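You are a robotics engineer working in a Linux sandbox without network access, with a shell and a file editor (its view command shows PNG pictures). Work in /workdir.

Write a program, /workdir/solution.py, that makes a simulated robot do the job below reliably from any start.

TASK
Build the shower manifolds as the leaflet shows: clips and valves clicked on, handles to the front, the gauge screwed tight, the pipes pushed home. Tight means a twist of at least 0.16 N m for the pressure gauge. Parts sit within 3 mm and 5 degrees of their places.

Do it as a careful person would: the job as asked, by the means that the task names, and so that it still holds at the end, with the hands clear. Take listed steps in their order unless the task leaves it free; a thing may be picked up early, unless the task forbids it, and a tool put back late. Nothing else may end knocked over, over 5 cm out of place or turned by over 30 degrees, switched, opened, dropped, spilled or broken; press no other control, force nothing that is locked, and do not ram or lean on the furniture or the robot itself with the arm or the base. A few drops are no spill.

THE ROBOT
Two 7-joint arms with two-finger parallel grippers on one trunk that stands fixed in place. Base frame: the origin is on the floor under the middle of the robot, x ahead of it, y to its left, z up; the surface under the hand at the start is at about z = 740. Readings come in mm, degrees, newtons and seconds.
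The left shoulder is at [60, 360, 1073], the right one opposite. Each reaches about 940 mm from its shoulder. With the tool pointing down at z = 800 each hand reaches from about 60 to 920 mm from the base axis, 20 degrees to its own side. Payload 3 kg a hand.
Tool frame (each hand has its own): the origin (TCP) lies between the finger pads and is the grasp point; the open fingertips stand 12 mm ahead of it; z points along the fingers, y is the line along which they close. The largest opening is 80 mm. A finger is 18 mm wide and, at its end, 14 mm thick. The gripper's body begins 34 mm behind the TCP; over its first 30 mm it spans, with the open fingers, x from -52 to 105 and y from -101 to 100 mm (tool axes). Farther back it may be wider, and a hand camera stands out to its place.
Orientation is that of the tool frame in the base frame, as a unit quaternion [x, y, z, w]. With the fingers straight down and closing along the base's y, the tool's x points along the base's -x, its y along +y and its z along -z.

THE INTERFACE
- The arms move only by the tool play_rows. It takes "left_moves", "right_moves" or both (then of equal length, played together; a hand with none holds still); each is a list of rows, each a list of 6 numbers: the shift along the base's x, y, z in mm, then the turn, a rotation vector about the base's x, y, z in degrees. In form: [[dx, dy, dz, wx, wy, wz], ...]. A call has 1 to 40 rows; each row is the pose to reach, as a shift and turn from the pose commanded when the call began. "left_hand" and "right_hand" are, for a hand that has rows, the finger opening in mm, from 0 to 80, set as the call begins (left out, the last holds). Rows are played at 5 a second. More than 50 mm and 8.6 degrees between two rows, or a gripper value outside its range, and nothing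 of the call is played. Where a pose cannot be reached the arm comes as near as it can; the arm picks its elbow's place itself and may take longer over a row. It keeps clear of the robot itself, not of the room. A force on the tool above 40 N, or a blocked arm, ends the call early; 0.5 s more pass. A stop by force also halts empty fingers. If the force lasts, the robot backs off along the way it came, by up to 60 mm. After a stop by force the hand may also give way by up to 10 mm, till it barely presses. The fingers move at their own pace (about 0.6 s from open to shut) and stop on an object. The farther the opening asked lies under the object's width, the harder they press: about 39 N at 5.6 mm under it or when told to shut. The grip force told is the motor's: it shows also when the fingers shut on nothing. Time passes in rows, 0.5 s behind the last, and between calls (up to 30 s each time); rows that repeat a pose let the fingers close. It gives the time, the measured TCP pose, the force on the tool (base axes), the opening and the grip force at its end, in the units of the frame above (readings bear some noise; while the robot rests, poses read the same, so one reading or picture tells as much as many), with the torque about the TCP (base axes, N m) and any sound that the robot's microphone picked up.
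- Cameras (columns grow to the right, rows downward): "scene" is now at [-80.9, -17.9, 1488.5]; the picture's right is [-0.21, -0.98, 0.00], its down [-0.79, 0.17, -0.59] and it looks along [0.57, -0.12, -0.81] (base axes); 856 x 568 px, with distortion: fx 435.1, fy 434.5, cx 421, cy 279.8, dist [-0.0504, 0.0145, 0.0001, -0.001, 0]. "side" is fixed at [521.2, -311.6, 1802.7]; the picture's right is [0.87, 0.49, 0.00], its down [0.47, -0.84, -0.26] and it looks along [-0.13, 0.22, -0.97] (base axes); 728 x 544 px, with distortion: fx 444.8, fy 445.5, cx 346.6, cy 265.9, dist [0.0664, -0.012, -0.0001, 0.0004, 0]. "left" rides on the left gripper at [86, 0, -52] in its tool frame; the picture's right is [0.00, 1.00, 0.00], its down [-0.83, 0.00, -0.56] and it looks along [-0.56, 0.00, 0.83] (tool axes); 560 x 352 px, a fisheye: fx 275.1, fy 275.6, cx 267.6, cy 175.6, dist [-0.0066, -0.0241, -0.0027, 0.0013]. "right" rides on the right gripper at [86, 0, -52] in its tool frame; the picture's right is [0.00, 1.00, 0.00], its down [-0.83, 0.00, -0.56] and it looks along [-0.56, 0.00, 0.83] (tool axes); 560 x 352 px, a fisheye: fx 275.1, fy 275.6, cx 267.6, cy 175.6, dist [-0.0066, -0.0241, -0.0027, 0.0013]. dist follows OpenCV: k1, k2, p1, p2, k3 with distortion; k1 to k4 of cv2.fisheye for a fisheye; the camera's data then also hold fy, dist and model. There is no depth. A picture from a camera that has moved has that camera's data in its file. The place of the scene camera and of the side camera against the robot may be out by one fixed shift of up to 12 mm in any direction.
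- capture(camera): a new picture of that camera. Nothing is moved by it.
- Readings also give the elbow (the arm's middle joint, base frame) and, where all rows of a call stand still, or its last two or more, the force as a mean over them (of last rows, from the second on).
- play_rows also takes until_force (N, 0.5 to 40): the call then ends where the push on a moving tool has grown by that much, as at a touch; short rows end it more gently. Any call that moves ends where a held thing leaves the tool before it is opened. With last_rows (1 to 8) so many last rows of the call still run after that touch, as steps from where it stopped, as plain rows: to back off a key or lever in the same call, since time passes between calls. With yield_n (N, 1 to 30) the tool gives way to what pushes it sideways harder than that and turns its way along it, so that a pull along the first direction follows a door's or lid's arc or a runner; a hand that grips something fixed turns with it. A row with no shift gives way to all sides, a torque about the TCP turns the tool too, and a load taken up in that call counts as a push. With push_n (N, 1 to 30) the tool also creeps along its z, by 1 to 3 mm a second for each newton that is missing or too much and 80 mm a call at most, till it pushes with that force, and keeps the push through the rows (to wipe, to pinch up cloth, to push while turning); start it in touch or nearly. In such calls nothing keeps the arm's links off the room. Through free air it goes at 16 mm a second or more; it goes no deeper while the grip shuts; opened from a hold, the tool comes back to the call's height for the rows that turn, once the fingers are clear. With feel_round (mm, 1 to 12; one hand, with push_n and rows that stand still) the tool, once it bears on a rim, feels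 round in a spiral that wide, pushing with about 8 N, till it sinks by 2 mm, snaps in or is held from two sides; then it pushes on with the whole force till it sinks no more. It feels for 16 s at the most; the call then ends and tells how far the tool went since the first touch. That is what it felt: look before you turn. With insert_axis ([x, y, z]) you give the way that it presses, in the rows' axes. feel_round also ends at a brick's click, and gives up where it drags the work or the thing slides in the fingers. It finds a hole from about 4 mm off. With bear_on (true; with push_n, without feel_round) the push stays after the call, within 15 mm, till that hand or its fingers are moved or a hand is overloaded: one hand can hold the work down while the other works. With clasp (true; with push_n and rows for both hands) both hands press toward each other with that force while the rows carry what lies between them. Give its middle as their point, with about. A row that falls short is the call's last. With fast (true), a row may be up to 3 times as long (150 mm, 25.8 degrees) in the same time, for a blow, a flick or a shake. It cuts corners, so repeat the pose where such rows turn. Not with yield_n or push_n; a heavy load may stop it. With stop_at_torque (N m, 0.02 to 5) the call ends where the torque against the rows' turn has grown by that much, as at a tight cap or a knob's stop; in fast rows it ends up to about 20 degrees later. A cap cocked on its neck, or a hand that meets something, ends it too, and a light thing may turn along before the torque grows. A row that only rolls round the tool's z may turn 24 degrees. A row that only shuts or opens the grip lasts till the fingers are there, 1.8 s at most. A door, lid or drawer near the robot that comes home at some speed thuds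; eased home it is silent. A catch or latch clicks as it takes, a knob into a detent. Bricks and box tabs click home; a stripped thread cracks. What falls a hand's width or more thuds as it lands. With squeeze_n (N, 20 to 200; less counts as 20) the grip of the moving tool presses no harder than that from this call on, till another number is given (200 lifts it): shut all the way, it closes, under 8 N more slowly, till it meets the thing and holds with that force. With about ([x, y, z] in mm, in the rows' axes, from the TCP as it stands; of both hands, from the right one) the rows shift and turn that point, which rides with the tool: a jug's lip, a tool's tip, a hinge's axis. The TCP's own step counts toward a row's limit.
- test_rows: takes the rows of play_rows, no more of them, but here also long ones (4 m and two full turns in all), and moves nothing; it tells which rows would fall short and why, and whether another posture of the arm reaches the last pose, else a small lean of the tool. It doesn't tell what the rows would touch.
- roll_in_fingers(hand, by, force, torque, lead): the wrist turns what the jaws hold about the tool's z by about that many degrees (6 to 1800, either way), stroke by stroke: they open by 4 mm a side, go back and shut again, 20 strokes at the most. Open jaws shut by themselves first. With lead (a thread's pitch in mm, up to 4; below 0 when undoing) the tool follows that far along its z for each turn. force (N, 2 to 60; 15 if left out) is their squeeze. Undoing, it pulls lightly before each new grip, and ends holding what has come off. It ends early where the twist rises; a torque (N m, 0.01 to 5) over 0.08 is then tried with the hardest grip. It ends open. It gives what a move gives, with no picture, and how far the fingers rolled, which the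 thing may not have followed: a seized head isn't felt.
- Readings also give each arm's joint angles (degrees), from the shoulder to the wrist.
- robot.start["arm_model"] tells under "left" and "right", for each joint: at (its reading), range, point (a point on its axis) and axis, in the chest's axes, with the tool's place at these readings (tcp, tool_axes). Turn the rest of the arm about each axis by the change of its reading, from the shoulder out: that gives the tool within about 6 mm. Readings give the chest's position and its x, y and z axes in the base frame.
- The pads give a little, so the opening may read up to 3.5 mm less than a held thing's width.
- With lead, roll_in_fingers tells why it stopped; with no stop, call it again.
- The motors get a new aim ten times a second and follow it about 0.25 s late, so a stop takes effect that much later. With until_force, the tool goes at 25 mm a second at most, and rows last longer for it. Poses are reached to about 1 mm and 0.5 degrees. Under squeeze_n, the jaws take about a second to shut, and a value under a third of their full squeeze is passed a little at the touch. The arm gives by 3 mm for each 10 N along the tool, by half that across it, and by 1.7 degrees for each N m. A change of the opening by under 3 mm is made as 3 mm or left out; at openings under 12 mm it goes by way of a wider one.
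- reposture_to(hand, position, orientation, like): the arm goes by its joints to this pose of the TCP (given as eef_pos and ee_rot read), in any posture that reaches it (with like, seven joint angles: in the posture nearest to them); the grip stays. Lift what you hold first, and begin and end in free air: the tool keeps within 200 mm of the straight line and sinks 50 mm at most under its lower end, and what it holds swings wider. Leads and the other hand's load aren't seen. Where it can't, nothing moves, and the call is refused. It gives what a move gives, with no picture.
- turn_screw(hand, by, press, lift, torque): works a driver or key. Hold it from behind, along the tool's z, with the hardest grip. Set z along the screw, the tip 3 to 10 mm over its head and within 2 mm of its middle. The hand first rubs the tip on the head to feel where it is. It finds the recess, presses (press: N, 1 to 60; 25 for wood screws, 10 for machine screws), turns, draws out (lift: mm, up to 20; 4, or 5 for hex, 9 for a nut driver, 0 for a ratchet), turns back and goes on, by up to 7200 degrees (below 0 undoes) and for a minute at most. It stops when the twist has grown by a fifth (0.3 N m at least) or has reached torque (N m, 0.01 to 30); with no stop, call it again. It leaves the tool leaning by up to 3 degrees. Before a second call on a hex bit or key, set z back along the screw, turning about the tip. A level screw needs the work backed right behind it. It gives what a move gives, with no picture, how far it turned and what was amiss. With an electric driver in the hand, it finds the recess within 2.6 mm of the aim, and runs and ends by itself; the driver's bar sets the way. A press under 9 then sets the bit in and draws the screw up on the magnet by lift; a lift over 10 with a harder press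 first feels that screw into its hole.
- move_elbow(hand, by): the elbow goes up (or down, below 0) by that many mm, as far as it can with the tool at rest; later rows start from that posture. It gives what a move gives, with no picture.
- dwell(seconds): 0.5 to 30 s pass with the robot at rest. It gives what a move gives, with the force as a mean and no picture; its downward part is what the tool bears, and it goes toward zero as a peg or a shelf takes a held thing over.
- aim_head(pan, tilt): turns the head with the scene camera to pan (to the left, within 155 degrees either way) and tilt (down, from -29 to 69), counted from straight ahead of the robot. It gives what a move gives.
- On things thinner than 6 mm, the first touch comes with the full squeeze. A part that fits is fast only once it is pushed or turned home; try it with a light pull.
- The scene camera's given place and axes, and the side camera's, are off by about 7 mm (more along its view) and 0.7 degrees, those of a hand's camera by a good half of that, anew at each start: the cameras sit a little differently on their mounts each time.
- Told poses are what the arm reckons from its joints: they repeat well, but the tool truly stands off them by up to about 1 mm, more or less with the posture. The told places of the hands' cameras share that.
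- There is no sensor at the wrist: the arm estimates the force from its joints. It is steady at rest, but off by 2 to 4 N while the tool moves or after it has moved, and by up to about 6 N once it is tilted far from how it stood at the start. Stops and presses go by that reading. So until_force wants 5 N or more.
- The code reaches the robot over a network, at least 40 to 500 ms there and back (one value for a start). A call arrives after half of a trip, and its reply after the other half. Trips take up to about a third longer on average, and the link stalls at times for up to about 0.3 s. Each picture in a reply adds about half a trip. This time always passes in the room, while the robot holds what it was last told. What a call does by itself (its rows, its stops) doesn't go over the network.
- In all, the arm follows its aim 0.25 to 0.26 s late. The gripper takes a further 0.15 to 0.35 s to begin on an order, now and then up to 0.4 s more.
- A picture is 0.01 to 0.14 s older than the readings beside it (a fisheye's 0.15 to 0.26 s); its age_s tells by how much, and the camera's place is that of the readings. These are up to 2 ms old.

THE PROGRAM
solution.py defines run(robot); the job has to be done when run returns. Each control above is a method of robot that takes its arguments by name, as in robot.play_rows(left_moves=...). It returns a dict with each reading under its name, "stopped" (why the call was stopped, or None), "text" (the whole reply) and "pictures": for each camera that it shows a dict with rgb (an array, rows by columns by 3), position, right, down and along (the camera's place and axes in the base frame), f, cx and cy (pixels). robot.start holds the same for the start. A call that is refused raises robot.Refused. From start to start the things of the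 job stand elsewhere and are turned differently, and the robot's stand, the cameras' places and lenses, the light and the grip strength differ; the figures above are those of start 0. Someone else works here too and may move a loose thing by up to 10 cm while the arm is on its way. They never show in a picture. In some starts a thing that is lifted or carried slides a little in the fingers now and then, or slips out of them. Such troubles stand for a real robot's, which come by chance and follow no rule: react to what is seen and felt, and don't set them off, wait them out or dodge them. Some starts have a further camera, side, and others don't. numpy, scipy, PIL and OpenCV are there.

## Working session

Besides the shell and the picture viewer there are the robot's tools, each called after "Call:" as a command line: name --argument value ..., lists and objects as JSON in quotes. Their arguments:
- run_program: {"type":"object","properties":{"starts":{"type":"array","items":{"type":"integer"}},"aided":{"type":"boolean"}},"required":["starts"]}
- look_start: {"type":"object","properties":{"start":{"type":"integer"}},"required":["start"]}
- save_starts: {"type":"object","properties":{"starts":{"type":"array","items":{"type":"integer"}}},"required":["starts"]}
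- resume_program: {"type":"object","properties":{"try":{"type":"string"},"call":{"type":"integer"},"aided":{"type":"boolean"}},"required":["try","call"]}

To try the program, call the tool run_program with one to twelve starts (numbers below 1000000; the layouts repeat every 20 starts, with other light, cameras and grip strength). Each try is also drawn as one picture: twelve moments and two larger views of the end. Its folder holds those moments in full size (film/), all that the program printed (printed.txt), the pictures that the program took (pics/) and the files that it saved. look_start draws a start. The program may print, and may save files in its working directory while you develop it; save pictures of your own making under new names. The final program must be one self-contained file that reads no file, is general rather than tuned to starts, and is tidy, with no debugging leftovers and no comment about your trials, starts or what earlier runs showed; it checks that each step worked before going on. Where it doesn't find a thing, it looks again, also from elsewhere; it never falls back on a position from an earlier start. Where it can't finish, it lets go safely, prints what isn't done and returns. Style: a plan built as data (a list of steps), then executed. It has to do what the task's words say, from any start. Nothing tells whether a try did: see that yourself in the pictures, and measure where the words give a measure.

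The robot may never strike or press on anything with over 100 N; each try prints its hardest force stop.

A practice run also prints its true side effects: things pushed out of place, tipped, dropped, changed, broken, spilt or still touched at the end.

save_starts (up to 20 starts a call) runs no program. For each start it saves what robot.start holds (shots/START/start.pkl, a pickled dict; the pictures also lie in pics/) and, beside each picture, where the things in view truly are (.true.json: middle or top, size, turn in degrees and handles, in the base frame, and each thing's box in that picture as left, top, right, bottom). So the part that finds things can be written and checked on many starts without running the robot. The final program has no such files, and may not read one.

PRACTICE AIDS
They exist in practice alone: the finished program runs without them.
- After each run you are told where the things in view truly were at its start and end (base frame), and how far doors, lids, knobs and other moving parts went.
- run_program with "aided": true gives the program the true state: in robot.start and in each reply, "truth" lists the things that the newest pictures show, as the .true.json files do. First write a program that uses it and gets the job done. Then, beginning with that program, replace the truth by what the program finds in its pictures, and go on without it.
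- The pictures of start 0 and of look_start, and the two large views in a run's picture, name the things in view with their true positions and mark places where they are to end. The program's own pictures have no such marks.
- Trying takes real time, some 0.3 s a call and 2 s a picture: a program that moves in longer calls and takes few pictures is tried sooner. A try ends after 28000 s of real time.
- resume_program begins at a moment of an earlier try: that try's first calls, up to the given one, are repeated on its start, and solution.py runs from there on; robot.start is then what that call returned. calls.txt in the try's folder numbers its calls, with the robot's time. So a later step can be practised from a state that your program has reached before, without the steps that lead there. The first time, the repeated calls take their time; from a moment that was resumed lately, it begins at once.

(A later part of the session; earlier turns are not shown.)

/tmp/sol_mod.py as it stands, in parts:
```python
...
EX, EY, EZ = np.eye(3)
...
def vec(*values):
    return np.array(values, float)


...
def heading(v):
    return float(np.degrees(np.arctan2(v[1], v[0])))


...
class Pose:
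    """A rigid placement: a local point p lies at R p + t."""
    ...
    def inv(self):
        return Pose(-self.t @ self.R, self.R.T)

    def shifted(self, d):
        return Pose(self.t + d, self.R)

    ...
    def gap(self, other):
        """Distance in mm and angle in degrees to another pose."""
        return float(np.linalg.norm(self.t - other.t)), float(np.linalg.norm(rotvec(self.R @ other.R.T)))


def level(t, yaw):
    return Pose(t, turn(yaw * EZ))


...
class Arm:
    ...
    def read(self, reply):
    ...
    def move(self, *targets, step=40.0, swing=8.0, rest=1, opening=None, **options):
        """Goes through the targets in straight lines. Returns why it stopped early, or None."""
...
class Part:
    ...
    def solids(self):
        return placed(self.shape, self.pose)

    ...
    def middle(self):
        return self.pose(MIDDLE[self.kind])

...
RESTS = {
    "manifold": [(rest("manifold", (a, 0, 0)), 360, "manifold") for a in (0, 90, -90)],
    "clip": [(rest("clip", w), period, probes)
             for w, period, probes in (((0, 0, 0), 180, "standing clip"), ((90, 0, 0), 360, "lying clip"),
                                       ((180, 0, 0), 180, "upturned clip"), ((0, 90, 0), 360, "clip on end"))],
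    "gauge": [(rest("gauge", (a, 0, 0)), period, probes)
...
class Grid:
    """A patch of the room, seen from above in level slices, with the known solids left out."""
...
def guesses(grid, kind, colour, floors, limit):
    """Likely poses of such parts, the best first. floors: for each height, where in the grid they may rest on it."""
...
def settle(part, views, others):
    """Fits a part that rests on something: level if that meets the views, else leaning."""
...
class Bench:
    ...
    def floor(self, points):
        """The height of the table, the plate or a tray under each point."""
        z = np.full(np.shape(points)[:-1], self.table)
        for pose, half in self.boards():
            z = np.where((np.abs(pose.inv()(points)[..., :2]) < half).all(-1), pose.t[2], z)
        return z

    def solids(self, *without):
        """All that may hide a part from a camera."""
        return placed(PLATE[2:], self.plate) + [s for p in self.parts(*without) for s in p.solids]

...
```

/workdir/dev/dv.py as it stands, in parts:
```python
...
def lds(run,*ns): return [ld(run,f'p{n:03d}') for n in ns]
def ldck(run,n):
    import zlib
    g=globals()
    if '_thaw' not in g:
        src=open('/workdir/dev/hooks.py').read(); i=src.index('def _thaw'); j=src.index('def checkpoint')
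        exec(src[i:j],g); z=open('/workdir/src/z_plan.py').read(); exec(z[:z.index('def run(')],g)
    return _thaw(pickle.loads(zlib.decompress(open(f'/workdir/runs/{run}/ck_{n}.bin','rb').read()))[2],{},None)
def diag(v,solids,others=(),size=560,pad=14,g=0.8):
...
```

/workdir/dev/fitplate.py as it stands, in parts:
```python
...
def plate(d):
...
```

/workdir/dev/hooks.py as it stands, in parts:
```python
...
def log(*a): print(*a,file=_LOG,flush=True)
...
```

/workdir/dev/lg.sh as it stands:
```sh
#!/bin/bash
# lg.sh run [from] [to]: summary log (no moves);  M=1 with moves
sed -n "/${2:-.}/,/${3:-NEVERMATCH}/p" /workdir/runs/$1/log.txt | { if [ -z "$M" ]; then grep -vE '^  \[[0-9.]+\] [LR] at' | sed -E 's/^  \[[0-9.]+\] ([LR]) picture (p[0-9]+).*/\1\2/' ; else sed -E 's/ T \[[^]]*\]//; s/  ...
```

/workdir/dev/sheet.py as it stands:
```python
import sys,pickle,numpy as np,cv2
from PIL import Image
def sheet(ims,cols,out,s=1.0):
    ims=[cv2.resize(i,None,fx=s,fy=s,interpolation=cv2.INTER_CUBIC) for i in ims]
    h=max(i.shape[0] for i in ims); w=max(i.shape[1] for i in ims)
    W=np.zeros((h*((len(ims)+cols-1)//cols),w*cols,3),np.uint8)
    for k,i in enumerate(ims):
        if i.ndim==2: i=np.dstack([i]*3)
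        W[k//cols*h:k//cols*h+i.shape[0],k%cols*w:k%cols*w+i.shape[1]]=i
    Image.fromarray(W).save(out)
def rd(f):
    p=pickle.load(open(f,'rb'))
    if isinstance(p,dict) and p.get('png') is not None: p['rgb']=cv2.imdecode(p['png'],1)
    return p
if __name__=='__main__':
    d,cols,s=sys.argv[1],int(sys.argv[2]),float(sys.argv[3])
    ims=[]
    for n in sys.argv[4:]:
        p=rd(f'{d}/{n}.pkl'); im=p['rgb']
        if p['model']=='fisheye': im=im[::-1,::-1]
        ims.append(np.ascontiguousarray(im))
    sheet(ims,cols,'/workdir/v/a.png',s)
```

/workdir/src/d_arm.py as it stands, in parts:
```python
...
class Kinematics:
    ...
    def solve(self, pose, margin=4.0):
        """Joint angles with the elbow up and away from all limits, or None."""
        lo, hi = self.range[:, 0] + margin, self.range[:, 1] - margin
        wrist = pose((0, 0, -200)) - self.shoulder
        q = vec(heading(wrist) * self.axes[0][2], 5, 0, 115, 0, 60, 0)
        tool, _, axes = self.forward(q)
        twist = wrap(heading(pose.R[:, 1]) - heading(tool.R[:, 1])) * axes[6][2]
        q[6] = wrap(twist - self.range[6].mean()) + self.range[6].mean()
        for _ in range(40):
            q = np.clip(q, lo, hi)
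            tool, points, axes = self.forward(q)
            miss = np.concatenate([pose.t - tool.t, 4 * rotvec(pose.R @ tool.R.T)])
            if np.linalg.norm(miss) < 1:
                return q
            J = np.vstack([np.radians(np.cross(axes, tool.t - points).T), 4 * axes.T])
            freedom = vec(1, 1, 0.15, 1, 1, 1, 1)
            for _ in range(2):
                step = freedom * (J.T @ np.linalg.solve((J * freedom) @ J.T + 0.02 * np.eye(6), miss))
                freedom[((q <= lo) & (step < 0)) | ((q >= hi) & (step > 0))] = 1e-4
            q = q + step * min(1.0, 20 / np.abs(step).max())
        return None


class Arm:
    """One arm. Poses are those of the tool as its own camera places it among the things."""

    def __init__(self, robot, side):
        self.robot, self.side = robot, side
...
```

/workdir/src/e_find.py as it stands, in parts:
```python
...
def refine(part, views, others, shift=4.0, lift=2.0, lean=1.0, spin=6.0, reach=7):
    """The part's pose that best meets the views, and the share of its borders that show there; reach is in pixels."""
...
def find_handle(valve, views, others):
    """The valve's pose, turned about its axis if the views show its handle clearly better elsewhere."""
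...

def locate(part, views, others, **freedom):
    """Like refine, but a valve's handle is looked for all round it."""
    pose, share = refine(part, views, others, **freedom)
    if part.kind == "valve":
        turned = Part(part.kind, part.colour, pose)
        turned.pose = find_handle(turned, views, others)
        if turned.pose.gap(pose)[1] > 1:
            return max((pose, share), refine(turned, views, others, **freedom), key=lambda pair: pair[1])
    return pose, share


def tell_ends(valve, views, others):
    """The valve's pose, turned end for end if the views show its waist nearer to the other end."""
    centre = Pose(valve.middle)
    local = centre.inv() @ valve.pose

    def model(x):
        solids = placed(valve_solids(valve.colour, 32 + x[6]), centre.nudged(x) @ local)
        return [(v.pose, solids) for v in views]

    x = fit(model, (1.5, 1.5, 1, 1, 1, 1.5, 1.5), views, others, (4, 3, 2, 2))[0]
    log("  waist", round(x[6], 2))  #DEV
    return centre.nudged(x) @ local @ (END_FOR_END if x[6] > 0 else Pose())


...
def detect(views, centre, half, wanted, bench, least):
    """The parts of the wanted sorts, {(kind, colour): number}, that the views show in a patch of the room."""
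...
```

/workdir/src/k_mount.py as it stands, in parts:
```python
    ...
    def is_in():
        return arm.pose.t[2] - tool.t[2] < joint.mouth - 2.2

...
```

```bash
cd /workdir; cat src/k_mount.py src/z_plan.py; cat dev/hooks.py dev/dv.py dev/e13.py dev/e14.py
```

```text
# ---------------------------------------------------------------- mounting

# How a part goes on: the height over its seat at which it meets the mouth, the push that sends it home, whether it clicks.
Joint = namedtuple("Joint", "mouth push clicks")
JOINTS = {"manifold": Joint(23, 0, False), "clip": Joint(13, 22, True), "gauge": Joint(10.9, 0, False),
          "valve": Joint(20, 26, True), "pipe": Joint(22, 15, False)}
STIFFNESS = 1.6
THREAD_PITCH = 1.5
TIGHT = 0.35
CHECK_VIEWS = ((200, 0, 10), (200, 70, 10))
FINAL_VIEWS = ((280, 0, 5), (280, 60, 5), (280, -45, 5))


def find_seat(bench, step, views, others):
    """The step's seat as the views show the thing that carries it, and the share of that thing's borders that show."""
    base = bench.mounted.get(step.base)
    solids = base.solids if base else placed(PLATE, bench.plate)
    rest_of_them = [s for part in bench.parts(base) for s in part.solids] + (placed(PLATE[2:], bench.plate) if base else [])
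    seat = bench.seat(step)

    def moved(x):
        return seat.nudged(vec(*x[:3], 0, 0, x[3]))

    def model(x):
        return [(view.pose, placed(solids, moved(x) @ seat.inv())) for view in views]

    x, share, _ = fit(model, (1.5, 1.5, 0.3, 0.15), views, rest_of_them + others, spans=(9, 5, 3, 2))
    log("  base", round(share, 2), _, x)  #DEV
    return moved(x), share


def line_up(crew, arm, step, guise):
    """Brings the held part over its seat. Gives the tool's pose at which it is home."""
    bench, part = crew.bench, arm.part
    for _ in range(3):
        crew.travel(arm, (bench.seat(step) @ guise @ arm.grip.inv()).shifted(33 * EZ))
        view = arm.look()
        slid = check_grip(arm, view, bench.solids())
        seat, share = find_seat(bench, step, [view], placed(part.shape, view.tool @ arm.grip))
        tool = seat @ guise @ arm.grip.inv()
        if share < 0.3:
            raise Lost(f"the seat of the {step.name} is not as it was", seat.t)
        if tool.R[2, 2] > -0.8 or Space(bench, bench.obstacles()).room(outfit(tool, arm.opening + 6), ENOUGH) < 0:
            raise Trouble(f"the {part} has slid too far in the fingers")
        if not slid:
            break
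    return tool


def enter(arm, tool, joint):
    """Lowers the held part into its mouth, feeling for it where it meets the rim. Tells whether it went in.

    A pipe is first given a firm push, for the chamfer to lead it in: feeling round may turn the valve under it.
    """
    def is_in():
        return arm.pose.t[2] - tool.t[2] < joint.mouth - 2.2

    touched = arm.move(tool.shifted(27 * EZ), tool.shifted(-9 * EZ), step=3, until_force=7)
    log("  touch", round(arm.pose.t[2] - tool.t[2], 1))  #DEV
    if not touched or arm.pose.t[2] < tool.t[2] - 5:
        return False
    if arm.part.kind == "pipe" and not is_in():
        arm.move(tool.shifted(-9 * EZ), step=2, until_force=joint.push + 2)
        log("  firmer", round(arm.pose.t[2] - tool.t[2], 1))  #DEV
    if is_in():
        return True
    arm.move(push_n=11, feel_round=3, insert_axis=[0, 0, -1], rest=3)
    went_in, aside = is_in(), (arm.pose.t - tool.t) * vec(1, 1, 0)
    log("  felt", arm.pose.t - tool.t)  #DEV
    arm.move(arm.goal.shifted(10 / STIFFNESS * EZ), step=3)
    arm.aim = arm.reading
    if went_in:
        arm.move(Pose((*(tool.t + aside / 2)[:2], arm.pose.t[2]), tool.R))
    return went_in


def push(arm, force, travel):
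    """Pushes straight down with the force; what is pushed may go down by that travel."""
    arm.move(arm.goal.shifted(-(travel + force / STIFFNESS + 5) * EZ), step=2, until_force=force, rest=0)


def screw_tight(arm):
    """Turns the held part down its thread until a fresh grip meets the full twist at once."""
    arm.part = None
    for _ in range(6):
        arm.read(arm.robot.roll_in_fingers(hand=arm.side, by=1800, force=15, torque=TIGHT, lead=THREAD_PITCH))
        arm.aim = arm.reading
        note_move(arm, "roll")  #DEV
        if "twist" in (arm.reply["stopped"] or "") and abs(arm.reply["fingers rolled"]) < 60:
            return True
    return False


def stance_on(crew, part, holds):
    """The best way for a hand to get at a mounted part in one of the holds, or None."""
    stances = Planner(crew, part).best([Stance(arm, part.pose, hold) for arm in crew.arms.values() for hold in holds])
    return stances[0][1] if stances else None


def pressing_holds(part):
    return from_above((0, 0, POINTS[part.kind][:, 2].max() + 12), 0, range(0, 360, 30))


def press_on(crew, part):
    """Presses a part home with the shut fingertips. Gives the arm that did it."""
    stance = stance_on(crew, part, pressing_holds(part))
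    if stance is None:
        raise Trouble(f"no hand can press on the {part}")
    arm, tool = stance.arm, part.pose @ stance.hold.tool
    crew.travel(arm, tool.shifted(25 * EZ), opening=0)
    arm.move(tool.shifted(-9 * EZ), step=3, until_force=7)
    push(arm, JOINTS[part.kind].push + 4, 6)
    arm.withdraw(45 * EZ)
    return arm


def reclick(crew):
    """Where a clip was heard to pop, presses the clips again, the nearest first, until it has clicked."""
    clips = [part for part in crew.bench.mounted.values() if part.kind == "clip"]
    for arm in crew.arms.values():
        for clip in sorted(clips, key=lambda part: np.linalg.norm(part.middle - arm.pose.t)):
            if arm.pops > 0 and stance_on(crew, clip, pressing_holds(clip)):
                before = sum(each.clicks for each in crew.arms.values())
                press_on(crew, clip)
                arm.pops -= sum(each.clicks for each in crew.arms.values()) - before
        if arm.pops > 0:
            print("not sure: something popped, and no clip has clicked again")
        arm.pops = 0


def adjust(crew, part, pose):
    """Grips a mounted part and slides or turns it to the pose. Gives the arm that did it, or None if there is no room."""
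    holds = from_above((-140, 0, 14), 21.8, (0, 180)) if part.kind == "manifold" else MOUNTING_HOLDS[part.kind]
    stance = stance_on(crew, part, holds)
    if stance is None:
        return None
    arm, _, hold = stance
    tool = part.pose @ hold.tool
    crew.travel(arm, hover(part, tool), opening=hold.opening)
    arm.look()
    close_in(arm, part, hover(part, tool), tool)
    arm.take(part, hold)
    arm.move(pose @ hold.tool, step=1, swing=1.5, rest=2, until_force=18)
    arm.release()
    arm.withdraw(hover(part, tool).t - tool.t)
    part.pose = pose
    return arm


def take_off_pipe(crew, part):
    """Makes room about a mounted part: the nearest pipe is put by, and its step is to be done again."""
    pipes = [other for other in crew.bench.mounted.values() if other.kind == "pipe"]
    pipe = min(pipes, key=lambda other: np.linalg.norm(other.middle - part.middle), default=None)
    way = pipe and Planner(crew, pipe).aside()
    if not way:
        raise Trouble(f"no hand can set the {part} right")
    if pick(crew, pipe, way.start):
        set_down(crew, way.end)


def measure(crew, part, views):
    """How a mounted part sits: its pose against its seat, and the share of its borders that show."""
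    bench = crew.bench
    seat, _ = find_seat(bench, part.step, views, [])
    spin = 0 if part.kind in FREE_TURNING else 4
    pose, share = locate(part, views, bench.solids(part), shift=2.5, lift=4, lean=1.5, spin=spin, reach=9)
    off = min((seat.inv() @ pose @ guise for guise in GUISES[part.kind]), key=lambda p: p.gap(Pose())[1])
    log("  sits", part.step.name, round(share, 2), off.t, rotvec(off.R))  #DEV
    return off, share


def fault(part, off, slack=1.0):
    """What is wrong with a part that sits like this, or None."""
    sideways, yaw = np.hypot(*off.t[:2]), 0 if part.kind in FREE_TURNING else abs(heading(off.R[:, 0]))
    if sideways > 6 or off.t[2] > JOINTS[part.kind].mouth - 3 or angle(off.R[:, 2], EZ) > (2.5 if part.kind == "manifold" else 7):
        return "off"
    if off.t[2] > 3 and part.kind != "manifold":
        return "high"
    if (part.kind == "manifold" and abs(off.t[0]) > 1.7 * slack) or (part.kind == "valve" and yaw > 2.7 * slack):
        return "askew"
    return None


def confirm(crew, part, views, home=True):
    """Checks in the views that the part sits in its place, and mends what it can."""
    bench, step = crew.bench, part.step
    for _ in range(6):
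        off, share = measure(crew, part, views)
        if share < 0.5 or fault(part, off):
            views = crew.look_round(crew.nearest(part.middle), part.middle, CHECK_VIEWS) or views
            off, share = measure(crew, part, views)
        wrong, seat = fault(part, off), bench.seat(step)
        if share < 0.35 or wrong == "off" or (wrong and part.kind == "gauge"):
            crew.forget(part)
            raise Lost(f"the {step.name} does not sit in its place", seat.t)
        part.pose = seat @ level((off.t[0] * (part.kind == "manifold"), 0, 0), heading(off.R[:, 0]) * (part.kind == "valve"))
        if wrong == "high" or not home:
            views, home = [press_on(crew, part).look()], True
        elif wrong and (arm := adjust(crew, part, seat)):
            views = [arm.look()]
        elif fault(part, off, slack=1.45):
            take_off_pipe(crew, part)
        else:
            return
    print(f"not sure: the {step.name} could not be set quite right")


def mount(crew, step):
    """Fetches a part, puts it on its seat and checks it."""
    bench, joint = crew.bench, JOINTS[step.sort[0]]
    if step.name in bench.mounted:
        part = bench.mounted[step.name]
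        return confirm(crew, part, crew.look_round(crew.nearest(part.middle), part.middle, CHECK_VIEWS), not joint.clicks)
    arm, pose, _ = fetch(crew, step)
    part, clicks, guise = arm.part, arm.clicks, bench.seat(step).inv() @ pose
    for _ in range(3):
        tool = line_up(crew, arm, step, guise)
        if enter(arm, tool, joint):
            break
        arm.withdraw((tool.t[2] + 33 - arm.pose.t[2]) * EZ)
        base = bench.mounted.get(step.base)
        if part.kind == "pipe" and fault(base, measure(crew, base, [arm.look()])[0]) == "askew":
            crew.done.discard(step.base)
            raise Trouble(f"the {step.base} has turned")
    else:
        raise Trouble(f"the {part} does not go onto its seat")
    sank_freely = arm.pose.t[2] - tool.t[2] < 4
    if joint.push:
        push(arm, joint.push, arm.pose.t[2] - tool.t[2])
        log("  pushed", round(arm.pose.t[2] - tool.t[2], 1), arm.clicks - clicks)  #DEV
    if part.kind == "valve" and sank_freely and arm.clicks == clicks:
        arm.withdraw(40 * EZ)
        arm.grip, arm.hold = arm.grip @ END_FOR_END, Hold(END_FOR_END @ arm.hold.tool, arm.hold.width)
        raise Trouble(f"the {part} is upside down")
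    tight = part.kind != "gauge" or screw_tight(arm)
    arm.release()
    arm.withdraw(45 * EZ)
    if not tight:
        raise Lost("the gauge does not come tight", tool.t)
    part.pose, part.step, bench.mounted[step.name] = bench.seat(step), step, part
    confirm(crew, part, [arm.look()], arm.clicks > clicks or not joint.clicks)


def inspect(crew, _step):
    """Looks the whole work over once more."""
    bench = crew.bench
    views = crew.look_round(crew.nearest(bench.plate.t), bench.plate((0, 0, 60)), FINAL_VIEWS)
    for part in (part for part in list(bench.mounted.values()) if part.step):
        off, share = measure(crew, part, views)
        if share < 0.35 or fault(part, off):
            confirm(crew, part, views)


def recover(crew, trouble):
    """Empties the hands and finds the parts again after a trouble."""
    if crew.sought:
        crew.failed.append(crew.sought)
    for arm in crew.arms.values():
        if arm.part:
            put_away(crew, arm)
    if isinstance(trouble, Lost):
        take_stock(crew, trouble.where)


def clear_hands(crew, _step):
    for arm in crew.arms.values():
        if arm.part:
            put_away(crew, arm)
    for arm in crew.arms.values():
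        crew.park(arm)


# ---------------------------------------------------------------- the plan

class Step:
    """One thing to do; for a part to mount also its sort, the step that it sits on (None: the plate) and its seat there."""

    def __init__(self, action, name, sort=None, base=None, seat=None):
        self.action, self.name, self.sort, self.base, self.seat = action, name, sort, base, seat


ROWS = {"red": "hot", "blue": "cold"}
PORTS = [("red", 1), ("red", 2), ("blue", 1), ("blue", 2), ("blue", 3)]

PLAN = [
    Step(survey, "survey"),
    *[Step(mount, f"{row} manifold", ("manifold", colour), None, level((ROW_X[colour], 0, SEAT_Z), -90))
      for colour, row in ROWS.items()],
    *[Step(mount, f"{row} {end} clip", ("clip", "white"), None, Pose((ROW_X[colour], y, SEAT_Z + 0.8)))
      for end, y in zip(("left", "right"), CRADLE_Y) for colour, row in reversed(ROWS.items())],
    Step(mount, "gauge", ("gauge", "black"), "hot manifold", Pose((PITCH, 0, PORT_Z + 1.1))),
    *[Step(mount, f"{colour} valve {n}", ("valve", colour), f"{ROWS[colour]} manifold", level(((n - 2) * PITCH, 0, PORT_Z), 90))
      for colour, n in PORTS],
    Step(inspect, "check before the pipes"),
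    *[Step(mount, f"{colour} pipe {n}", ("pipe", colour), f"{colour} valve {n}", Pose((0, 0, 42.5))) for colour, n in PORTS],
    Step(inspect, "final check"),
    Step(clear_hands, "clearing the hands"),
]
ATTEMPTS = 5


def run(robot):
    crew, failures, trouble = Crew(robot), Counter(), None
    crew = dev_start(robot)  #DEV

    def remaining():
        return [step for step in PLAN if step.name not in crew.done]

    while remaining() and max(failures.values(), default=0) < ATTEMPTS:
        step = remaining()[0]
        try:
            if trouble is None:
                dev_step(crew, step)  #DEV
                step.action(crew, step)
                reclick(crew)
                crew.done.add(step.name)
            elif step.action is not survey:
                recover(crew, trouble)
            trouble = None
        except (Trouble, robot.Refused) as error:
            print(f"{step.name}: {error}")
            log("!! TROUBLE", step.name, error)  #DEV
            failures[step.name] += 1
            trouble = error
    if remaining():
        print("not done:", ", ".join(step.name for step in remaining()))
        try:
            if crew.bench:
                clear_hands(crew, None)
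        except (Trouble, robot.Refused) as error:
            print(f"the hands are not clear: {error}")
import pickle as _pk, time as _tm
np.set_printoptions(precision=1,suppress=True,linewidth=200)
_LOG=open('log.txt','w'); _N=[0]
def log(*a): print(*a,file=_LOG,flush=True)
def note_move(a,opt):
    r=a.reply
    extra=[l for l in r['text'].split('\n') if l and not l.startswith(('left_','right_','clock','chest','head','left joints','right joints','stopped in'))]
    log(f"  [{r['clock']:.1f}] {a.side[0].upper()} at {a.pose.t} ypr {rotvec(a.pose.R@DOWN.T)} err {a.reading.t-a.aim.t} F {a.force} T {[round(float(t),2) for t in a.torque]} op {a.opening} g {r[a.side+'_gripper_force']} q {a.joints.round().astype(int)} {opt or ''} {(r['stopped'] or '').replace('; the commanded pose now lies on the row','#').split('#')[0].replace('the force on the tool changed by as much as was asked','FORCE')} {extra or ''}")
def note_view(a,v):
    _N[0]+=1; v.name=f'p{_N[0]:03d}'
    p=dict(v.picture); p['tcp']=a.reading.t; p['R']=a.reading.R; p['open']=a.opening; p['truth']=a.truth; p['mount']=(a.mount.t,a.mount.R); p['side']=a.side
    p['rgb']=None; p['png']=cv2.imencode('.png',v.picture['rgb'])[1]
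    _pk.dump(p,open(v.name+'.pkl','wb')); log(f"  [{a.reply['clock']:.1f}] {a.side[0].upper()} picture {v.name} off {v.tool.t-a.goal.t} bias {a.bias}")
class _Count:
    def __init__(s,r,n=0): s.r=r; s.n=n; s.start=r.start; s.Refused=r.Refused
    def __getattr__(s,k):
        f=getattr(s.r,k)
        def g(*a,**kw):
            s.n+=1; return f(*a,**kw)
        return g
def _freeze(o,memo):
    if isinstance(o,_Count): return ('R',)
    if type(o).__name__=='Step': return ('S',o.name)
    if type(o).__name__ in globals() and hasattr(o,'__dict__') and globals()[type(o).__name__] is type(o):
        if id(o) in memo: return ('M',id(o))
        memo[id(o)]=o
        return ('O',id(o),type(o).__name__,{k:_freeze(v,memo) for k,v in o.__dict__.items() if k not in('reply','views','truth')})
    if isinstance(o,list): return ('L',[_freeze(v,memo) for v in o])
    if isinstance(o,tuple): return ('T',[_freeze(v,memo) for v in o])
    if isinstance(o,dict): return ('D',[(_freeze(k,memo),_freeze(v,memo)) for k,v in o.items()])
    return ('V',o)
def _thaw(f,memo,robot):
    t=f[0]
    if t=='R': return robot
    if t=='S': return next(s for s in PLAN if s.name==f[1])
    if t=='M': return memo[f[1]]
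    if t=='O':
        o=memo[f[1]]=object.__new__(globals()[f[2]])
        for k,v in f[3].items(): o.__dict__[k]=_thaw(v,memo,robot)
        return o
    if t=='L': return [_thaw(v,memo,robot) for v in f[1]]
    if t=='T': return tuple(_thaw(v,memo,robot) for v in f[1])
    if t=='D': return {_thaw(k,memo,robot):_thaw(v,memo,robot) for k,v in f[1]}
    return f[1]
def checkpoint(crew,name):
    import zlib
    n=crew.robot.n; log(f'== checkpoint {name} call {n} picture {_N[0]} real {_tm.time()-_T0:.0f} cpu {_tm.process_time():.0f}')
    open(f'ck_{name}.bin','wb').write(zlib.compress(_pk.dumps((n,_N[0],_freeze(crew,{})))))
_RESUME=None; _T0=_tm.time(); _CK=[0]; _STOP=None
def resumed(robot):
    if not _RESUME: return None
    import zlib,base64
    n,_N[0],f=_pk.loads(zlib.decompress(base64.b64decode(_RESUME))); robot.n=n
    crew=_thaw(f,{},robot)
    for a in crew.arms.values():
        a.reply={'clock':0}
        if f'{a.side}_eef_pos' in robot.start: a.read(robot.start)
    return crew
def dev_start(robot):
    robot=_Count(robot); return resumed(robot) or Crew(robot)
class _Halt(BaseException): pass
def dev_step(crew,step):
    if _STOP and step.name==_STOP: crew.done|={s.name for s in PLAN}; step.action=lambda *a:None
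    _CK[0]+=1; checkpoint(crew,f"{_CK[0]}"); log('##',step.name)
import glob,pickle,sys,os
for _f in sorted(glob.glob('/workdir/src/[a-y]_*.py')): exec(compile(open(_f).read(),_f,'exec'))
sys.path.insert(0,'/workdir/dev')
from sheet import sheet,rd
np.set_printoptions(precision=2,suppress=True,linewidth=170)
def ld(run,name,mount=None):
    p=rd(f'/workdir/runs/{run}/{name}.pkl'); v=View(p,mount); v.tool=Pose(p['tcp'],p['R']); v.opening=p['open']; v.truth=p.get('truth'); return v
def overlay(v,solids,others=(),s=3,pose=None,crop=True,g=0.8,pad=15,size=None):
    pose=pose or v.pose
    idx,u,_,px,n,inner=outline(v,solids,list(others)+v.blockers,pose,step=2.5)
    im=(255*(v.rgb/255)**g).astype(np.uint8)
    x0,y0,x1,y1=0,0,im.shape[1],im.shape[0]
    if crop and len(px):
        x0,y0=np.maximum(px.min(0)-pad,0).astype(int); x1,y1=(px.max(0)+pad).astype(int)
    im=im[y0:y1,x0:x1]
    if size: s=min(size/im.shape[0],size/im.shape[1])
    im=cv2.resize(im,None,fx=s,fy=s,interpolation=cv2.INTER_CUBIC)
    for q in px: cv2.circle(im,tuple((((q-[x0,y0])+0.5)*s*16-8).astype(int)),18,(0,255,0),-1,cv2.LINE_AA,4)
    return np.ascontiguousarray(im[::-1,::-1]) if v.fisheye else im
def onz(v,uv,z):
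    d=v.rays(np.array(uv,float)); return v.pose.t+d*((z-v.pose.t[2])/d[...,2])[...,None]
def ortho(v,x0,x1,y0,y1,z,s=1.0):
    X,Y=np.meshgrid(np.arange(x1,x0,-1/s),np.arange(y1,y0,-1/s),indexing='ij')
    return v.sample(v.project(np.stack([X,Y,np.full_like(X,z)],-1))).astype(np.uint8)
NOM=Pose((86,0,-52),Rotation.from_matrix(np.array([[0,1,0],[-0.8268,0,-0.5625],[-0.5625,0,0.8268]]).T).as_matrix())
_ld=ld
def ld(run,name,mount=None):
    v=_ld(run,name,mount); v.read=v.tool; v.tool=v.told@NOM.inv(); return v
log=print
_ld2=ld
def ld(run,name,mount=None):
    p=rd(f'/workdir/runs/{run}/{name}.pkl')
    if mount is None and 'mount' in p: mount=Pose(*p['mount'])
    v=_ld2(run,name,mount); v.blockers=placed(hand_solids(v.opening,1.5)[:5],v.tool); v.name=name; return v
def ldbench(run):
    d=pickle.load(open(f'/workdir/runs/{run}/bench.pkl','rb')); b=Bench(Pose(*d['plate'])); b.trays={k:Pose(*p) for k,p in d['trays'].items()}; b.clutter=d['clutter']; return b
def lds(run,*ns): return [ld(run,f'p{n:03d}') for n in ns]
def ldck(run,n):
    import zlib
    g=globals()
    if '_thaw' not in g:
        src=open('/workdir/dev/hooks.py').read(); i=src.index('def _thaw'); j=src.index('def checkpoint')
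        exec(src[i:j],g); z=open('/workdir/src/z_plan.py').read(); exec(z[:z.index('def run(')],g)
    return _thaw(pickle.loads(zlib.decompress(open(f'/workdir/runs/{run}/ck_{n}.bin','rb').read()))[2],{},None)
def diag(v,solids,others=(),size=560,pad=14,g=0.8):
    idx,u,_,px,n,inner=outline(v,solids,list(others)+v.blockers,v.pose)
    im=(255*(v.rgb/255)**g).astype(np.uint8)
    if len(px)<2: return cv2.resize(im,(size,size*352//560))
    off,w=find_borders(v,px,n,inner,2)
    x0,y0=np.maximum(px.min(0)-pad,0).astype(int); x1,y1=(px.max(0)+pad).astype(int)
    im=im[y0:y1,x0:x1]; s=min(size/im.shape[0],size/im.shape[1])
    im=cv2.resize(im,None,fx=s,fy=s,interpolation=cv2.INTER_CUBIC)
    P=lambda q:tuple((((q-[x0,y0])+0.5)*s*16-8).astype(int))
    for q,nn,o,ww in zip(px,n,off,w):
        c=(255,0,0) if ww<=0.25 else (0,255,0) if abs(o)<1.1 else (255,200,0)
        cv2.circle(im,P(q),28,c,-1,cv2.LINE_AA,4); cv2.line(im,P(q),P(q+o*nn),c,1,cv2.LINE_AA,4)
    return np.ascontiguousarray(im[::-1,::-1])

_run=run
def run(robot):
    global dev_start
    crew=dev_start(robot); b=crew.bench
    def show(tag,arm,valve):
        v=arm.look(); log('NOW',tag,[(t['centre'],t['yaw']) for t in arm.truth if ('valve' in t['name']) and np.hypot(*(np.array(t['centre'])-valve.middle)[:2])<14]); return v
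    valve=b.mounted['blue valve 2']; seat=b.seat(valve.step)
    arm=adjust(crew,valve,seat@level((0,0,0),7)); v=show('turned',arm,valve)
    confirm(crew,valve,[v]); show('back',arm,valve)
    valve=b.mounted['blue valve 3']; seat=b.seat(valve.step)
    arm=adjust(crew,valve,seat@level((0,0,0),-7)); v=show('turned',arm,valve)
    crew.done.add("check before the pipes")
    dev_start=lambda r:crew
    _run(robot)

def screw_tight(arm):
    arm.part = None
    for _ in range(3):
        arm.read(arm.robot.roll_in_fingers(hand=arm.side, by=1800, force=15, torque=TIGHT, lead=THREAD_PITCH))
        arm.aim = arm.reading
        note_move(arm, "roll")
        if "twist" in (arm.reply["stopped"] or "") and abs(arm.reply["fingers rolled"]) < 60:
            return True
    return False
```

```bash
cd /workdir; cat > /tmp/a1.py <<'E'
exec(open('dev/dv.py').read())
import time
crew=ldck('024_start219',9); vs=lds('024_start219',39,40,41); b=crew.bench
g=[p for p in b.loose if p.kind=='gauge']; print([(p.middle) for p in g])
for p in g: b.loose.remove(p)
spot=vec(573,-361,770)
grid=Grid(vs,spot[:2],(100,100),known=b.solids())
heights=b.floor(np.dstack([grid.xy, grid.xy[..., 0]])).round(1)
floors=[(z, ndimage.maximum_filter(heights == z, 15)) for z in np.unique(heights)]
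for m,p in guesses(grid,'gauge','black',floors,3)[:8]:
    part=Part('gauge','black',p); a=part.pose.R[:,2].copy(); mid=part.middle.copy()
    t=time.time(); s=settle(part,vs,b.solids()); print(round(m,2),mid,a,'->',round(s,2),part.middle,part.pose.R[:,2],round(time.time()-t,2))
ims=[]
best=None
for r in RESTS['gauge'][2:]:
  for yaw in range(0,360,30):
    pose=level((0,0,752),yaw)@r[0]; c=pose((0,0,36)); pose=pose.shifted(vec(573-c[0],-361-c[1],0))
    part=Part('gauge','black',pose); s=settle(part,vs,b.solids()); print(yaw,round(s,2),part.middle,part.pose.R[:,2])
    if best is None or s>best[0]: best=(s,part)
sheet([diag(v,best[1].solids,b.solids(),pad=40) for v in vs],'/workdir/v/a1.png',3)
E
python3 /tmp/a1.py; grep -n "def sheet" -A12 dev/sheet.py
```

```text
[]
0.97 [ 579.  -361.   777.6] [-0.95 -0.31  0.  ] -> 0.47 [ 573.08 -360.54  775.01] [-0.83 -0.54  0.16] 0.07
0.73 [ 553.   -375.    776.53] [0.62 0.62 0.48] -> 0.24 [ 552.21 -374.58  776.53] [0.72 0.5  0.48] 0.06
0.53 [ 581.   -357.    768.65] [ 0. -0. -1.] -> 0.15 [ 580.2  -357.77  768.64] [-0. -0. -1.] 0.06
0.52 [ 579.   -357.    776.53] [-0.51 -0.71  0.48] -> 0.43 [ 570.36 -360.67  775.31] [-0.76 -0.61  0.24] 0.06
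0.5 [ 557.   -353.    776.53] [ 0.86 -0.14  0.48] -> 0.27 [ 564.44 -363.02  772.24] [0.68 0.08 0.73] 0.06
0.49 [ 591.   -355.    768.65] [ 0. -0. -1.] -> 0.2 [ 580.42 -355.84  768.54] [ 0.  0. -1.] 0.06
0.48 [ 655.  -297.   782.8] [0. 0. 1.] -> 0.13 [ 664.64 -299.74  784.49] [ 0.11 -0.02  0.99] 0.06
0.45 [ 595.   -343.    768.65] [ 0. -0. -1.] -> 0.14 [ 596.85 -335.87  768.71] [ 0. -0. -1.] 0.06
0 0.28 [ 571.38 -354.41  776.66] [-0.19 -0.98 -0.  ]
30 0.2 [ 565.85 -359.73  776.82] [ 0.21 -0.98  0.  ]
60 0.15 [ 564.72 -360.58  776.73] [ 0.95 -0.31  0.  ]
90 0.23 [ 565.42 -361.49  776.78] [0.99 0.17 0.  ]
120 0.73 [ 564.19 -365.93  776.5 ] [0.82 0.57 0.  ]
150 0.68 [ 564.4  -365.69  775.98] [ 0.82  0.58 -0.  ]
180 0.28 [ 568.84 -367.78  776.69] [0.14 0.99 0.  ]
210 0.21 [ 570.42 -372.71  776.75] [-0.48  0.88  0.  ]
240 0.17 [ 578.32 -363.51  776.75] [-0.98  0.21 -0.  ]
270 0.24 [ 575.8  -360.72  776.69] [-1.   -0.02 -0.  ]
300 0.5 [ 573.15 -360.1   774.85] [-0.81 -0.57  0.15]
330 0.48 [ 572.8  -359.37  775.  ] [-0.78 -0.61  0.14]
0 0.21 [ 565.73 -361.19  775.52] [-0.08 -0.87  0.49]
30 0.17 [ 562.19 -360.94  775.59] [ 0.44 -0.75  0.48]
60 0.16 [ 569.43 -359.87  775.73] [ 0.75 -0.44  0.48]
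90 0.32 [ 567.6  -363.74  773.34] [0.92 0.36 0.17]
120 0.68 [ 564.53 -365.52  775.98] [0.82 0.58 0.03]
150 0.66 [ 564.75 -365.45  775.69] [0.81 0.59 0.03]
180 0.23 [ 570.03 -364.37  775.72] [0.06 0.87 0.49]
210 0.14 [ 568.95 -371.14  775.55] [-0.52  0.71  0.48]
240 0.21 [ 568.98 -368.26  775.64] [-0.77  0.41  0.48]
270 0.26 [ 568.17 -364.1   775.48] [-0.87 -0.03  0.48]
300 0.45 [ 571.19 -361.55  775.13] [-0.8  -0.55  0.24]
330 0.22 [ 567.14 -363.34  775.66] [-0.33 -0.81  0.48]
3:def sheet(ims,cols,out,s=1.0):
4-    ims=[cv2.resize(i,None,fx=s,fy=s,interpolation=cv2.INTER_CUBIC) for i in ims]
5-    h=max(i.shape[0] for i in ims); w=max(i.shape[1] for i in ims)
6-    W=np.zeros((h*((len(ims)+cols-1)//cols),w*cols,3),np.uint8)
7-    for k,i in enumerate(ims):
8-        if i.ndim==2: i=np.dstack([i]*3)
9-        W[k//cols*h:k//cols*h+i.shape[0],k%cols*w:k%cols*w+i.shape[1]]=i
10-    Image.fromarray(W).save(out)
11-def rd(f):
12-    p=pickle.load(open(f,'rb'))
13-    if isinstance(p,dict) and p.get('png') is not None: p['rgb']=cv2.imdecode(p['png'],1)
14-    return p
15-if __name__=='__main__':Traceback (most recent call last):
  File "/tmp/a1.py", line 20, in <module>
    sheet([diag(v,best[1].solids,b.solids(),pad=40) for v in vs],'/workdir/v/a1.png',3)
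    ~~~~~^^^^^^^^^^^^^^^^^^^^^^^^^^^^^^^^^^^^^^^^^^^^^^^^^^^^^^^^^^^^^^^^^^^^^^^^^^^^^^
  File "/workdir/dev/sheet.py", line 6, in sheet
    W=np.zeros((h*((len(ims)+cols-1)//cols),w*cols,3),np.uint8)
                    ~~~~~~~~^~~~~
TypeError: unsupported operand type(s) for +: 'int' and 'str'
```

```bash
cd /workdir; python3 - <<'E'
p='src/e_find.py'; s=open(p).read()
old=s[s.index('def locate(part'):s.index('def tell_ends')]
new='''def locate(part, views, others, **freedom):
    """Like refine, but a valve's handle and a lying gauge's stem are looked for all round."""
    pose, share = refine(part, views, others, **freedom)
    rivals = []
    if part.kind == "valve":
        rivals = [find_handle(Part(part.kind, part.colour, pose), views, others)]
    elif part.kind == "gauge" and part.lying and share < 0.65:
        case = Pose(pose((0, 0, 36)))
        rivals = [case @ level((0, 0, 0), yaw) @ case.inv() @ pose for yaw in range(30, 360, 30)]
    fits = [refine(Part(part.kind, part.colour, p), views, others, **freedom) for p in rivals if p.gap(pose)[1] > 1]
    return max([(pose, share), *fits], key=lambda pair: pair[1])


'''
s=s.replace(old,new); open(p,'w').write(s)
E
cat > /tmp/a1.py <<'E'
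exec(open('dev/dv.py').read())
import time
crew=ldck('024_start219',9); vs=lds('024_start219',39,40,41); b=crew.bench
spot=vec(573,-361,770)
t=time.time()
f=detect(vs,spot[:2],(210,210),Counter({('gauge','black'):1}),b,0.6)
for p in f: print(p,p.score,p.middle,p.pose.R[:,2])
print(time.time()-t)
sheet([diag(v,f[0].solids,b.solids(),pad=40,size=420) for v in vs],3,'/workdir/v/a1.png')
E
python3 /tmp/a1.py; grep -n "checkpoint" runs/024_start219/log.txt | head -20
```

```text
gauge 0.73224043715847 [ 564.05 -366.06  776.76] [0.82 0.58 0.  ]
2.9724745750427246
1:== checkpoint 1 call 0 picture 0 real 0 cpu 0
66:== checkpoint 2 call 61 picture 19 real 102 cpu 12
89:== checkpoint 3 call 74 picture 22 real 134 cpu 14
112:== checkpoint 4 call 87 picture 25 real 166 cpu 14
137:== checkpoint 5 call 101 picture 28 real 195 cpu 15
162:== checkpoint 6 call 115 picture 31 real 222 cpu 16
187:== checkpoint 7 call 129 picture 34 real 250 cpu 17
212:== checkpoint 8 call 143 picture 37 real 279 cpu 17
295:== checkpoint 9 call 260 picture 72 real 485 cpu 33
374:== checkpoint 10 call 374 picture 106 real 703 cpu 47
453:== checkpoint 11 call 488 picture 140 real 919 cpu 62
532:== checkpoint 12 call 602 picture 174 real 1118 cpu 77
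```

View /workdir/v/a1.png

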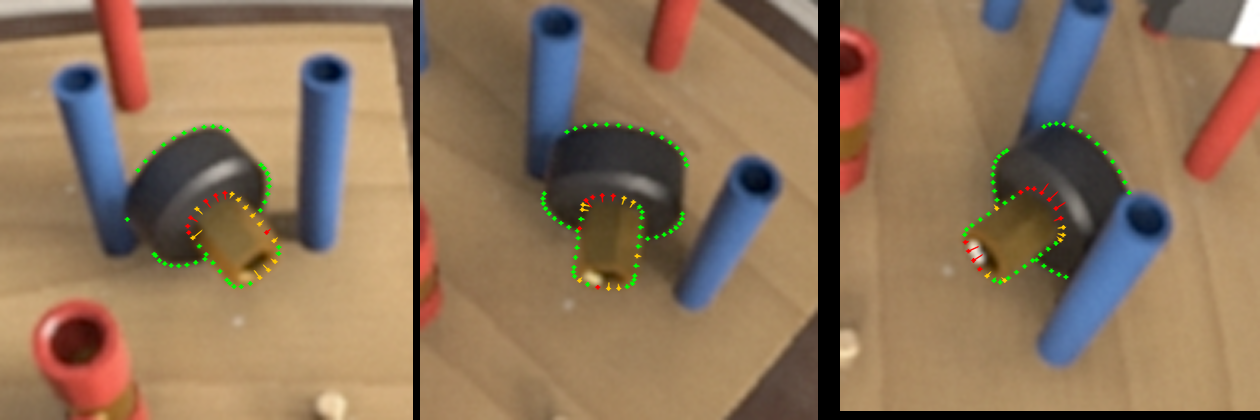

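```bash
cd /workdir; for r in runs/024_start*; do echo -n "$(basename $r): "; awk '/^## /{n=$0} n~/pipe [0-9]/ && /^  (touch|firmer|felt|pushed)/{printf "%s ", $0} /^## .*pipe [0-9]/{printf "|"}' $r/log.txt | tr -s ' '; echo; done; awk '/^## red pipe 1/{f=1} f' runs/024_start203/log.txt | grep -n -B4 -A4 "felt" | cut -c1-330 | head -40
```

```text
024_start203: | touch -0.0 pushed -0.0 0 | touch 0.7 pushed 0.6 0 | touch 20.4 firmer 0.3 pushed 0.3 0 | touch 21.2 firmer 20.6 felt [ 1.7 -2.1 0.4] pushed 0.3 0 | touch 0.4 pushed 0.4 0 
024_start205: | touch -0.2 pushed 0.0 0 | touch 20.1 firmer -0.2 pushed -0.2 0 | touch 0.6 pushed -0.2 0 | touch -0.1 pushed -0.2 0 | touch -0.1 pushed -0.3 0 
024_start207: | touch -0.8 pushed -0.8 0 | touch -1.0 pushed -1.0 0 | touch -0.5 pushed -0.6 0 | touch -0.6 pushed -0.6 0 | touch -0.3 pushed -0.5 0 
024_start208: | touch 20.8 firmer 0.4 pushed 0.6 0 | touch 0.3 pushed 0.3 0 | touch 0.2 pushed 0.1 0 | touch 20.8 firmer 0.1 pushed 0.1 0 | touch 0.9 pushed 0.4 0 
024_start210: | touch 0.3 pushed 0.2 0 | touch 0.5 pushed 0.5 0 | touch 0.5 pushed 0.8 0 | touch 0.1 pushed 0.1 0 | touch 0.4 pushed 0.3 0 
024_start215: | touch -0.4 pushed -0.4 0 | touch 20.1 firmer -0.2 pushed -0.2 0 | touch 20.0 firmer 0.1 pushed 0.1 0 | touch 0.2 pushed 0.1 0 | touch 0.5 pushed 0.5 0 
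024_start216: | touch 0.5 pushed 1.0 0 | touch 0.3 pushed 0.1 0 | touch 0.3 pushed 0.1 0 | touch -0.1 pushed -0.1 0 | touch 21.2 firmer 21.3 felt [ 1. -0.4 0.4] pushed 0.4 0 
024_start217: 
024_start218: | touch 0.4 pushed 0.4 0 | touch -0.0 pushed -0.1 0 | touch 0.0 pushed -0.5 0 | touch 20.0 firmer -0.1 pushed -0.1 0 | touch 20.7 firmer 20.3 felt [ 1.9 -2. -0.4] pushed -0.2 0 
024_start219: 
100-  touch 21.2
101-  [623.8] R at [ 395.8 -161.1  929.7] ypr [ 0.1  0.  29.2] err [ 0.8  0.4 29.6] F [-0.5  0.4 -1.7] T [-0.21, -0.15, 0.0] op 15.1 g 40.1 q [ 19 -13  12 157   5  36  -2] {'until_force': 17} stopped in row 6 (right hand): FORCE 
102-  firmer 20.6
103-  [642.1] R at [ 396.7 -163.6  909.5] ypr [ 0.8 -0.2 29.5] err [  0.9  -2.5 -20.2] F [-0.7  2.8  5.1] T [0.15, 0.02, 0.03] op 15.1 g 39.7 q [ 19 -10  12 158   5  32  -3] {'push_n': 11, 'feel_round': 3, 'insert_axis': [0, 0, -1]}  ['the right tool went since the first touch: [1.0, -2.6, -0.3]']
104:  felt [ 1.7 -2.1  0.4]
105-  [643.5] R at [ 396.1 -163.7  912.3] ypr [ 0.7 -0.1 29.4] err [-0.6 -0.1 -3.4] F [ 0.2  2.7 -2.7] T [0.17, -0.17, 0.02] op 15.1 g 39.9 q [ 19 -10  12 158   5  32  -3]   
106-  [644.4] R at [ 395.7 -163.1  912.9] ypr [-0.1 -0.1 29.4] err [-0.2 -0.6  0.6] F [-0.2  1.5 -1.8] T [0.25, -0.18, 0.01] op 15.1 g 39.6 q [ 19 -10  12 158   4  33  -2]   
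107-  [646.3] R at [ 395.9 -162.9  909.4] ypr [ 0.2 -0.1 29.5] err [ 0.  -0.4 15.3] F [-1.3  1.5 -0.7] T [0.15, -0.2, 0.06] op 15.1 g 40.1 q [ 19 -10  12 158   4  32  -2] {'until_force': 15} stopped in row 7 (right hand): FORCE 
108-  pushed 0.3 0
```

```bash
cd /workdir; python3 - <<'E'
p='src/k_mount.py'; s=open(p).read()
old=s[s.index('    if arm.part.kind == "pipe" and not is_in():'):s.index('    went_in, aside = is_in()')]
new='''    for _ in range(2):
        if arm.part.kind == "pipe" and not is_in():
            arm.move(tool.shifted(-9 * EZ), step=2, until_force=joint.push + 2)
            log("  firmer", round(arm.pose.t[2] - tool.t[2], 1))  #DEV
    if is_in():
        return True
    clicks = arm.clicks
    arm.move(push_n=11, feel_round=3, insert_axis=[0, 0, -1], rest=3)
    if arm.clicks > clicks:
        return True
'''
s=s.replace(old,new).replace("A pipe is first given a firm push, for","A pipe is first given firm pushes, for"); open(p,'w').write(s)
E
dev/lg.sh 024_start217 | cut -c1-200 | sed -n 25,75p; ls runs/024_start217 | head -30; ls runs/024_start217/film
```

```text
 found blue manifold [502.8 199.2 773] [0 0 1] 0.77
== checkpoint 2 call 61 picture 19 real 85 cpu 11
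## hot manifold
 way mount red manifold 17 left left [504.9 280.4 772.1] [555.4 -111.7 759.6] None
Lp020  pick red manifold 0.78 [-0.2 0.1 0.2] [-0.3 -0.1 -0.2] hold [-14 0 19] [0 180 0] 0
!! TROUBLE hot manifold the red manifold slipped out of the fingers
Lp021 Lp022 Lp023  found red manifold [508.3 325.9 762] [0 -0.9 -0.3] 0.61
== checkpoint 3 call 78 picture 23 real 109 cpu 14
## hot manifold
 way ASIDE blue manifold 13 left left [502.8 199.2 773] [488.8 187.2 754.3] None
Lp024  pick blue manifold 0.79 [-0.4 0.1 -0.1] [-0.1 -0.1 -0.2] hold [-14 0 19] [0 180 0] 0
Lp025  grip 0.73 [0.2 -0.1 -0.2 0 -0.1 -0.3 0 0]
 loose 0.72 [0.2 -0.1 0 0 -0.1 -0.4 0 -0.2]
 loose 0.7 [0.2 -0.1 0 0 -0.3 -0.3 0 -0.3]
 loose 0.71 [0.2 -0.1 -0.1 0 -0.3 -0.4 0 -0.2]
!! TROUBLE hot manifold no hand can get at a red manifold
Lp026 Lp027 Lp028 == checkpoint 4 call 99 picture 28 real 152 cpu 16
## hot manifold
!! TROUBLE hot manifold no hand can get at a red manifold
Lp029 Lp030 Lp031 == checkpoint 5 call 108 picture 31 real 163 cpu 17
## hot manifold
!! TROUBLE hot manifold no hand can get at a red manifold
Lp032 Lp033 Lp034 == checkpoint 6 call 117 picture 34 real 174 cpu 17
## hot manifold
!! TROUBLE hot manifold no hand can get at a red manifold
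calls.txt
ck_1.bin
ck_2.bin
ck_3.bin
ck_4.bin
ck_5.bin
ck_6.bin
film
film.png
log.txt
p001.pkl
p002.pkl
p003.pkl
p004.pkl
p005.pkl
p006.pkl
p007.pkl
p008.pkl
p009.pkl
p010.pkl
p011.pkl
p012.pkl
p013.pkl
p014.pkl
p015.pkl
p016.pkl
p017.pkl
p018.pkl
p019.pkl
p020.pkl
00_0s.png
01_10s.png
02_22s.png
03_40s.png
04_51s.png
05_64s.png
06_76s.png
07_88s.png
08_102s.png
09_122s.png
10_138s.png
11_147s.png
```

```bash
cd /workdir; cat > /tmp/b1.py <<'E'
exec(open('dev/dv.py').read())
crew=ldck('024_start217',3); vs=lds('024_start217',21,22,23); b=crew.bench
m=[p for p in b.loose if p.sort==('manifold','red')][0]
print(m.pose.t,m.pose.R,b.trays['left'].t,heading(b.trays['left'].R[:,0]),b.plate.t, len(b.clutter))
print([t for t in vs[0].truth if 'manifold' in t['name']])
sheet([diag(v,m.solids,b.solids(m),pad=40,size=640) for v in vs],3,'/workdir/v/b1.png')
E
python3 /tmp/b1.py; grep -n -B6 -A3 SLIP runs/024_start217/log.txt | cut -c1-260
```

```text
[508.74 314.59 766.02] [[ 1.   -0.03 -0.04]
 [ 0.02 -0.34  0.94]
 [-0.04 -0.94 -0.34]] [489.06 202.22 751.72] -1.0 [ 500.38 -111.76  745.72] 17722
[{'name': 'hot manifold', 'centre': [487.0, 336.0, 760.0], 'size': [274.0, 29.0, 50.0], 'yaw': 1.0, 'tilt': 122, 'foot_top_z': [729.0, 790.0]}, {'name': 'cold manifold', 'centre': [481.0, 202.0, 785.0], 'size': [274.0, 29.0, 50.0], 'yaw': -2.0, 'tilt': 0, 'foot_top_z': [760.0, 810.0]}]
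69-  [75.9] L at [491.1 281.2 833.2] ypr [ 0.1  0.2 -1.6] err [ 0.2  0.5 -0.5] F [1.6 0.1 0.9] T [0.01, 0.2, 0.01] op 37.3 g 0.0 q [ 17  10  -6 149   3  22   7] {'left_hand': 37.0}  
70-  [75.9] L picture p020 off [-0.1  0.1 -0.5] bias [-0.4 -1.3 -2.1]
71-  pick red manifold 0.78 [-0.2  0.1  0.2] [-0.3 -0.1 -0.2] hold [-14.   0.  19.] [  0. 180.   0.] 0
72-  [79.4] L at [490.7 281.  779.6] ypr [ 0.  -0.2 -1.6] err [0.1 0.1 0.3] F [1.  1.2 0. ] T [0.02, 0.42, -0.01] op 37.3 g 0.0 q [ 17  20  -5 148   8  13   3] {'until_force': 9}  
73-  [80.6] L at [490.7 281.1 779.6] ypr [ 0.  -0.2 -1.6] err [0.1 0.2 0.3] F [1.  1.6 0.7] T [0.03, 0.63, -0.02] op 23.9 g 38.7 q [ 17  20  -5 148   8  13   3] {'left_hand': 0.0}  
74-  [82.0] L at [491.  281.  811.4] ypr [ 0.  -0.2 -1.6] err [0.4 0.1 0.1] F [ 1.   0.9 -6.6] T [-0.17, 0.25, -0.12] op 23.9 g 38.5 q [ 19  14  -7 149   6  18   4]   
75:  [83.6] L at [500.4 223.3 857.1] ypr [  0.1  -0.2 -14.9] err [0. 0. 0.] F [ 1.4  0.3 -0.4] T [0.18, 0.31, -0.04] op 0.0 g 27.5 q [ 22   8  -5 145   1  26   1] SLIP stopped in row 4 (left hand): the held thing left the tool; the commanded pose is now the me
76-!! TROUBLE hot manifold the red manifold slipped out of the fingers
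77-  [85.7] L at [464.2 223.6 969. ] ypr [ 0.1 12.   0.2] err [ 0.2  0.3 -0.5] F [ 1.7  0.7 -0.5] T [0.14, 0.33, -0.07] op 79.6 g 0.0 q [ 22  -6  -4 140   4  58  15] {'left_hand': 80.0}  
78-  [85.7] L picture p021 off [-0.2  0.2 -0.3] bias [-0.4 -1.4 -2.1]
```

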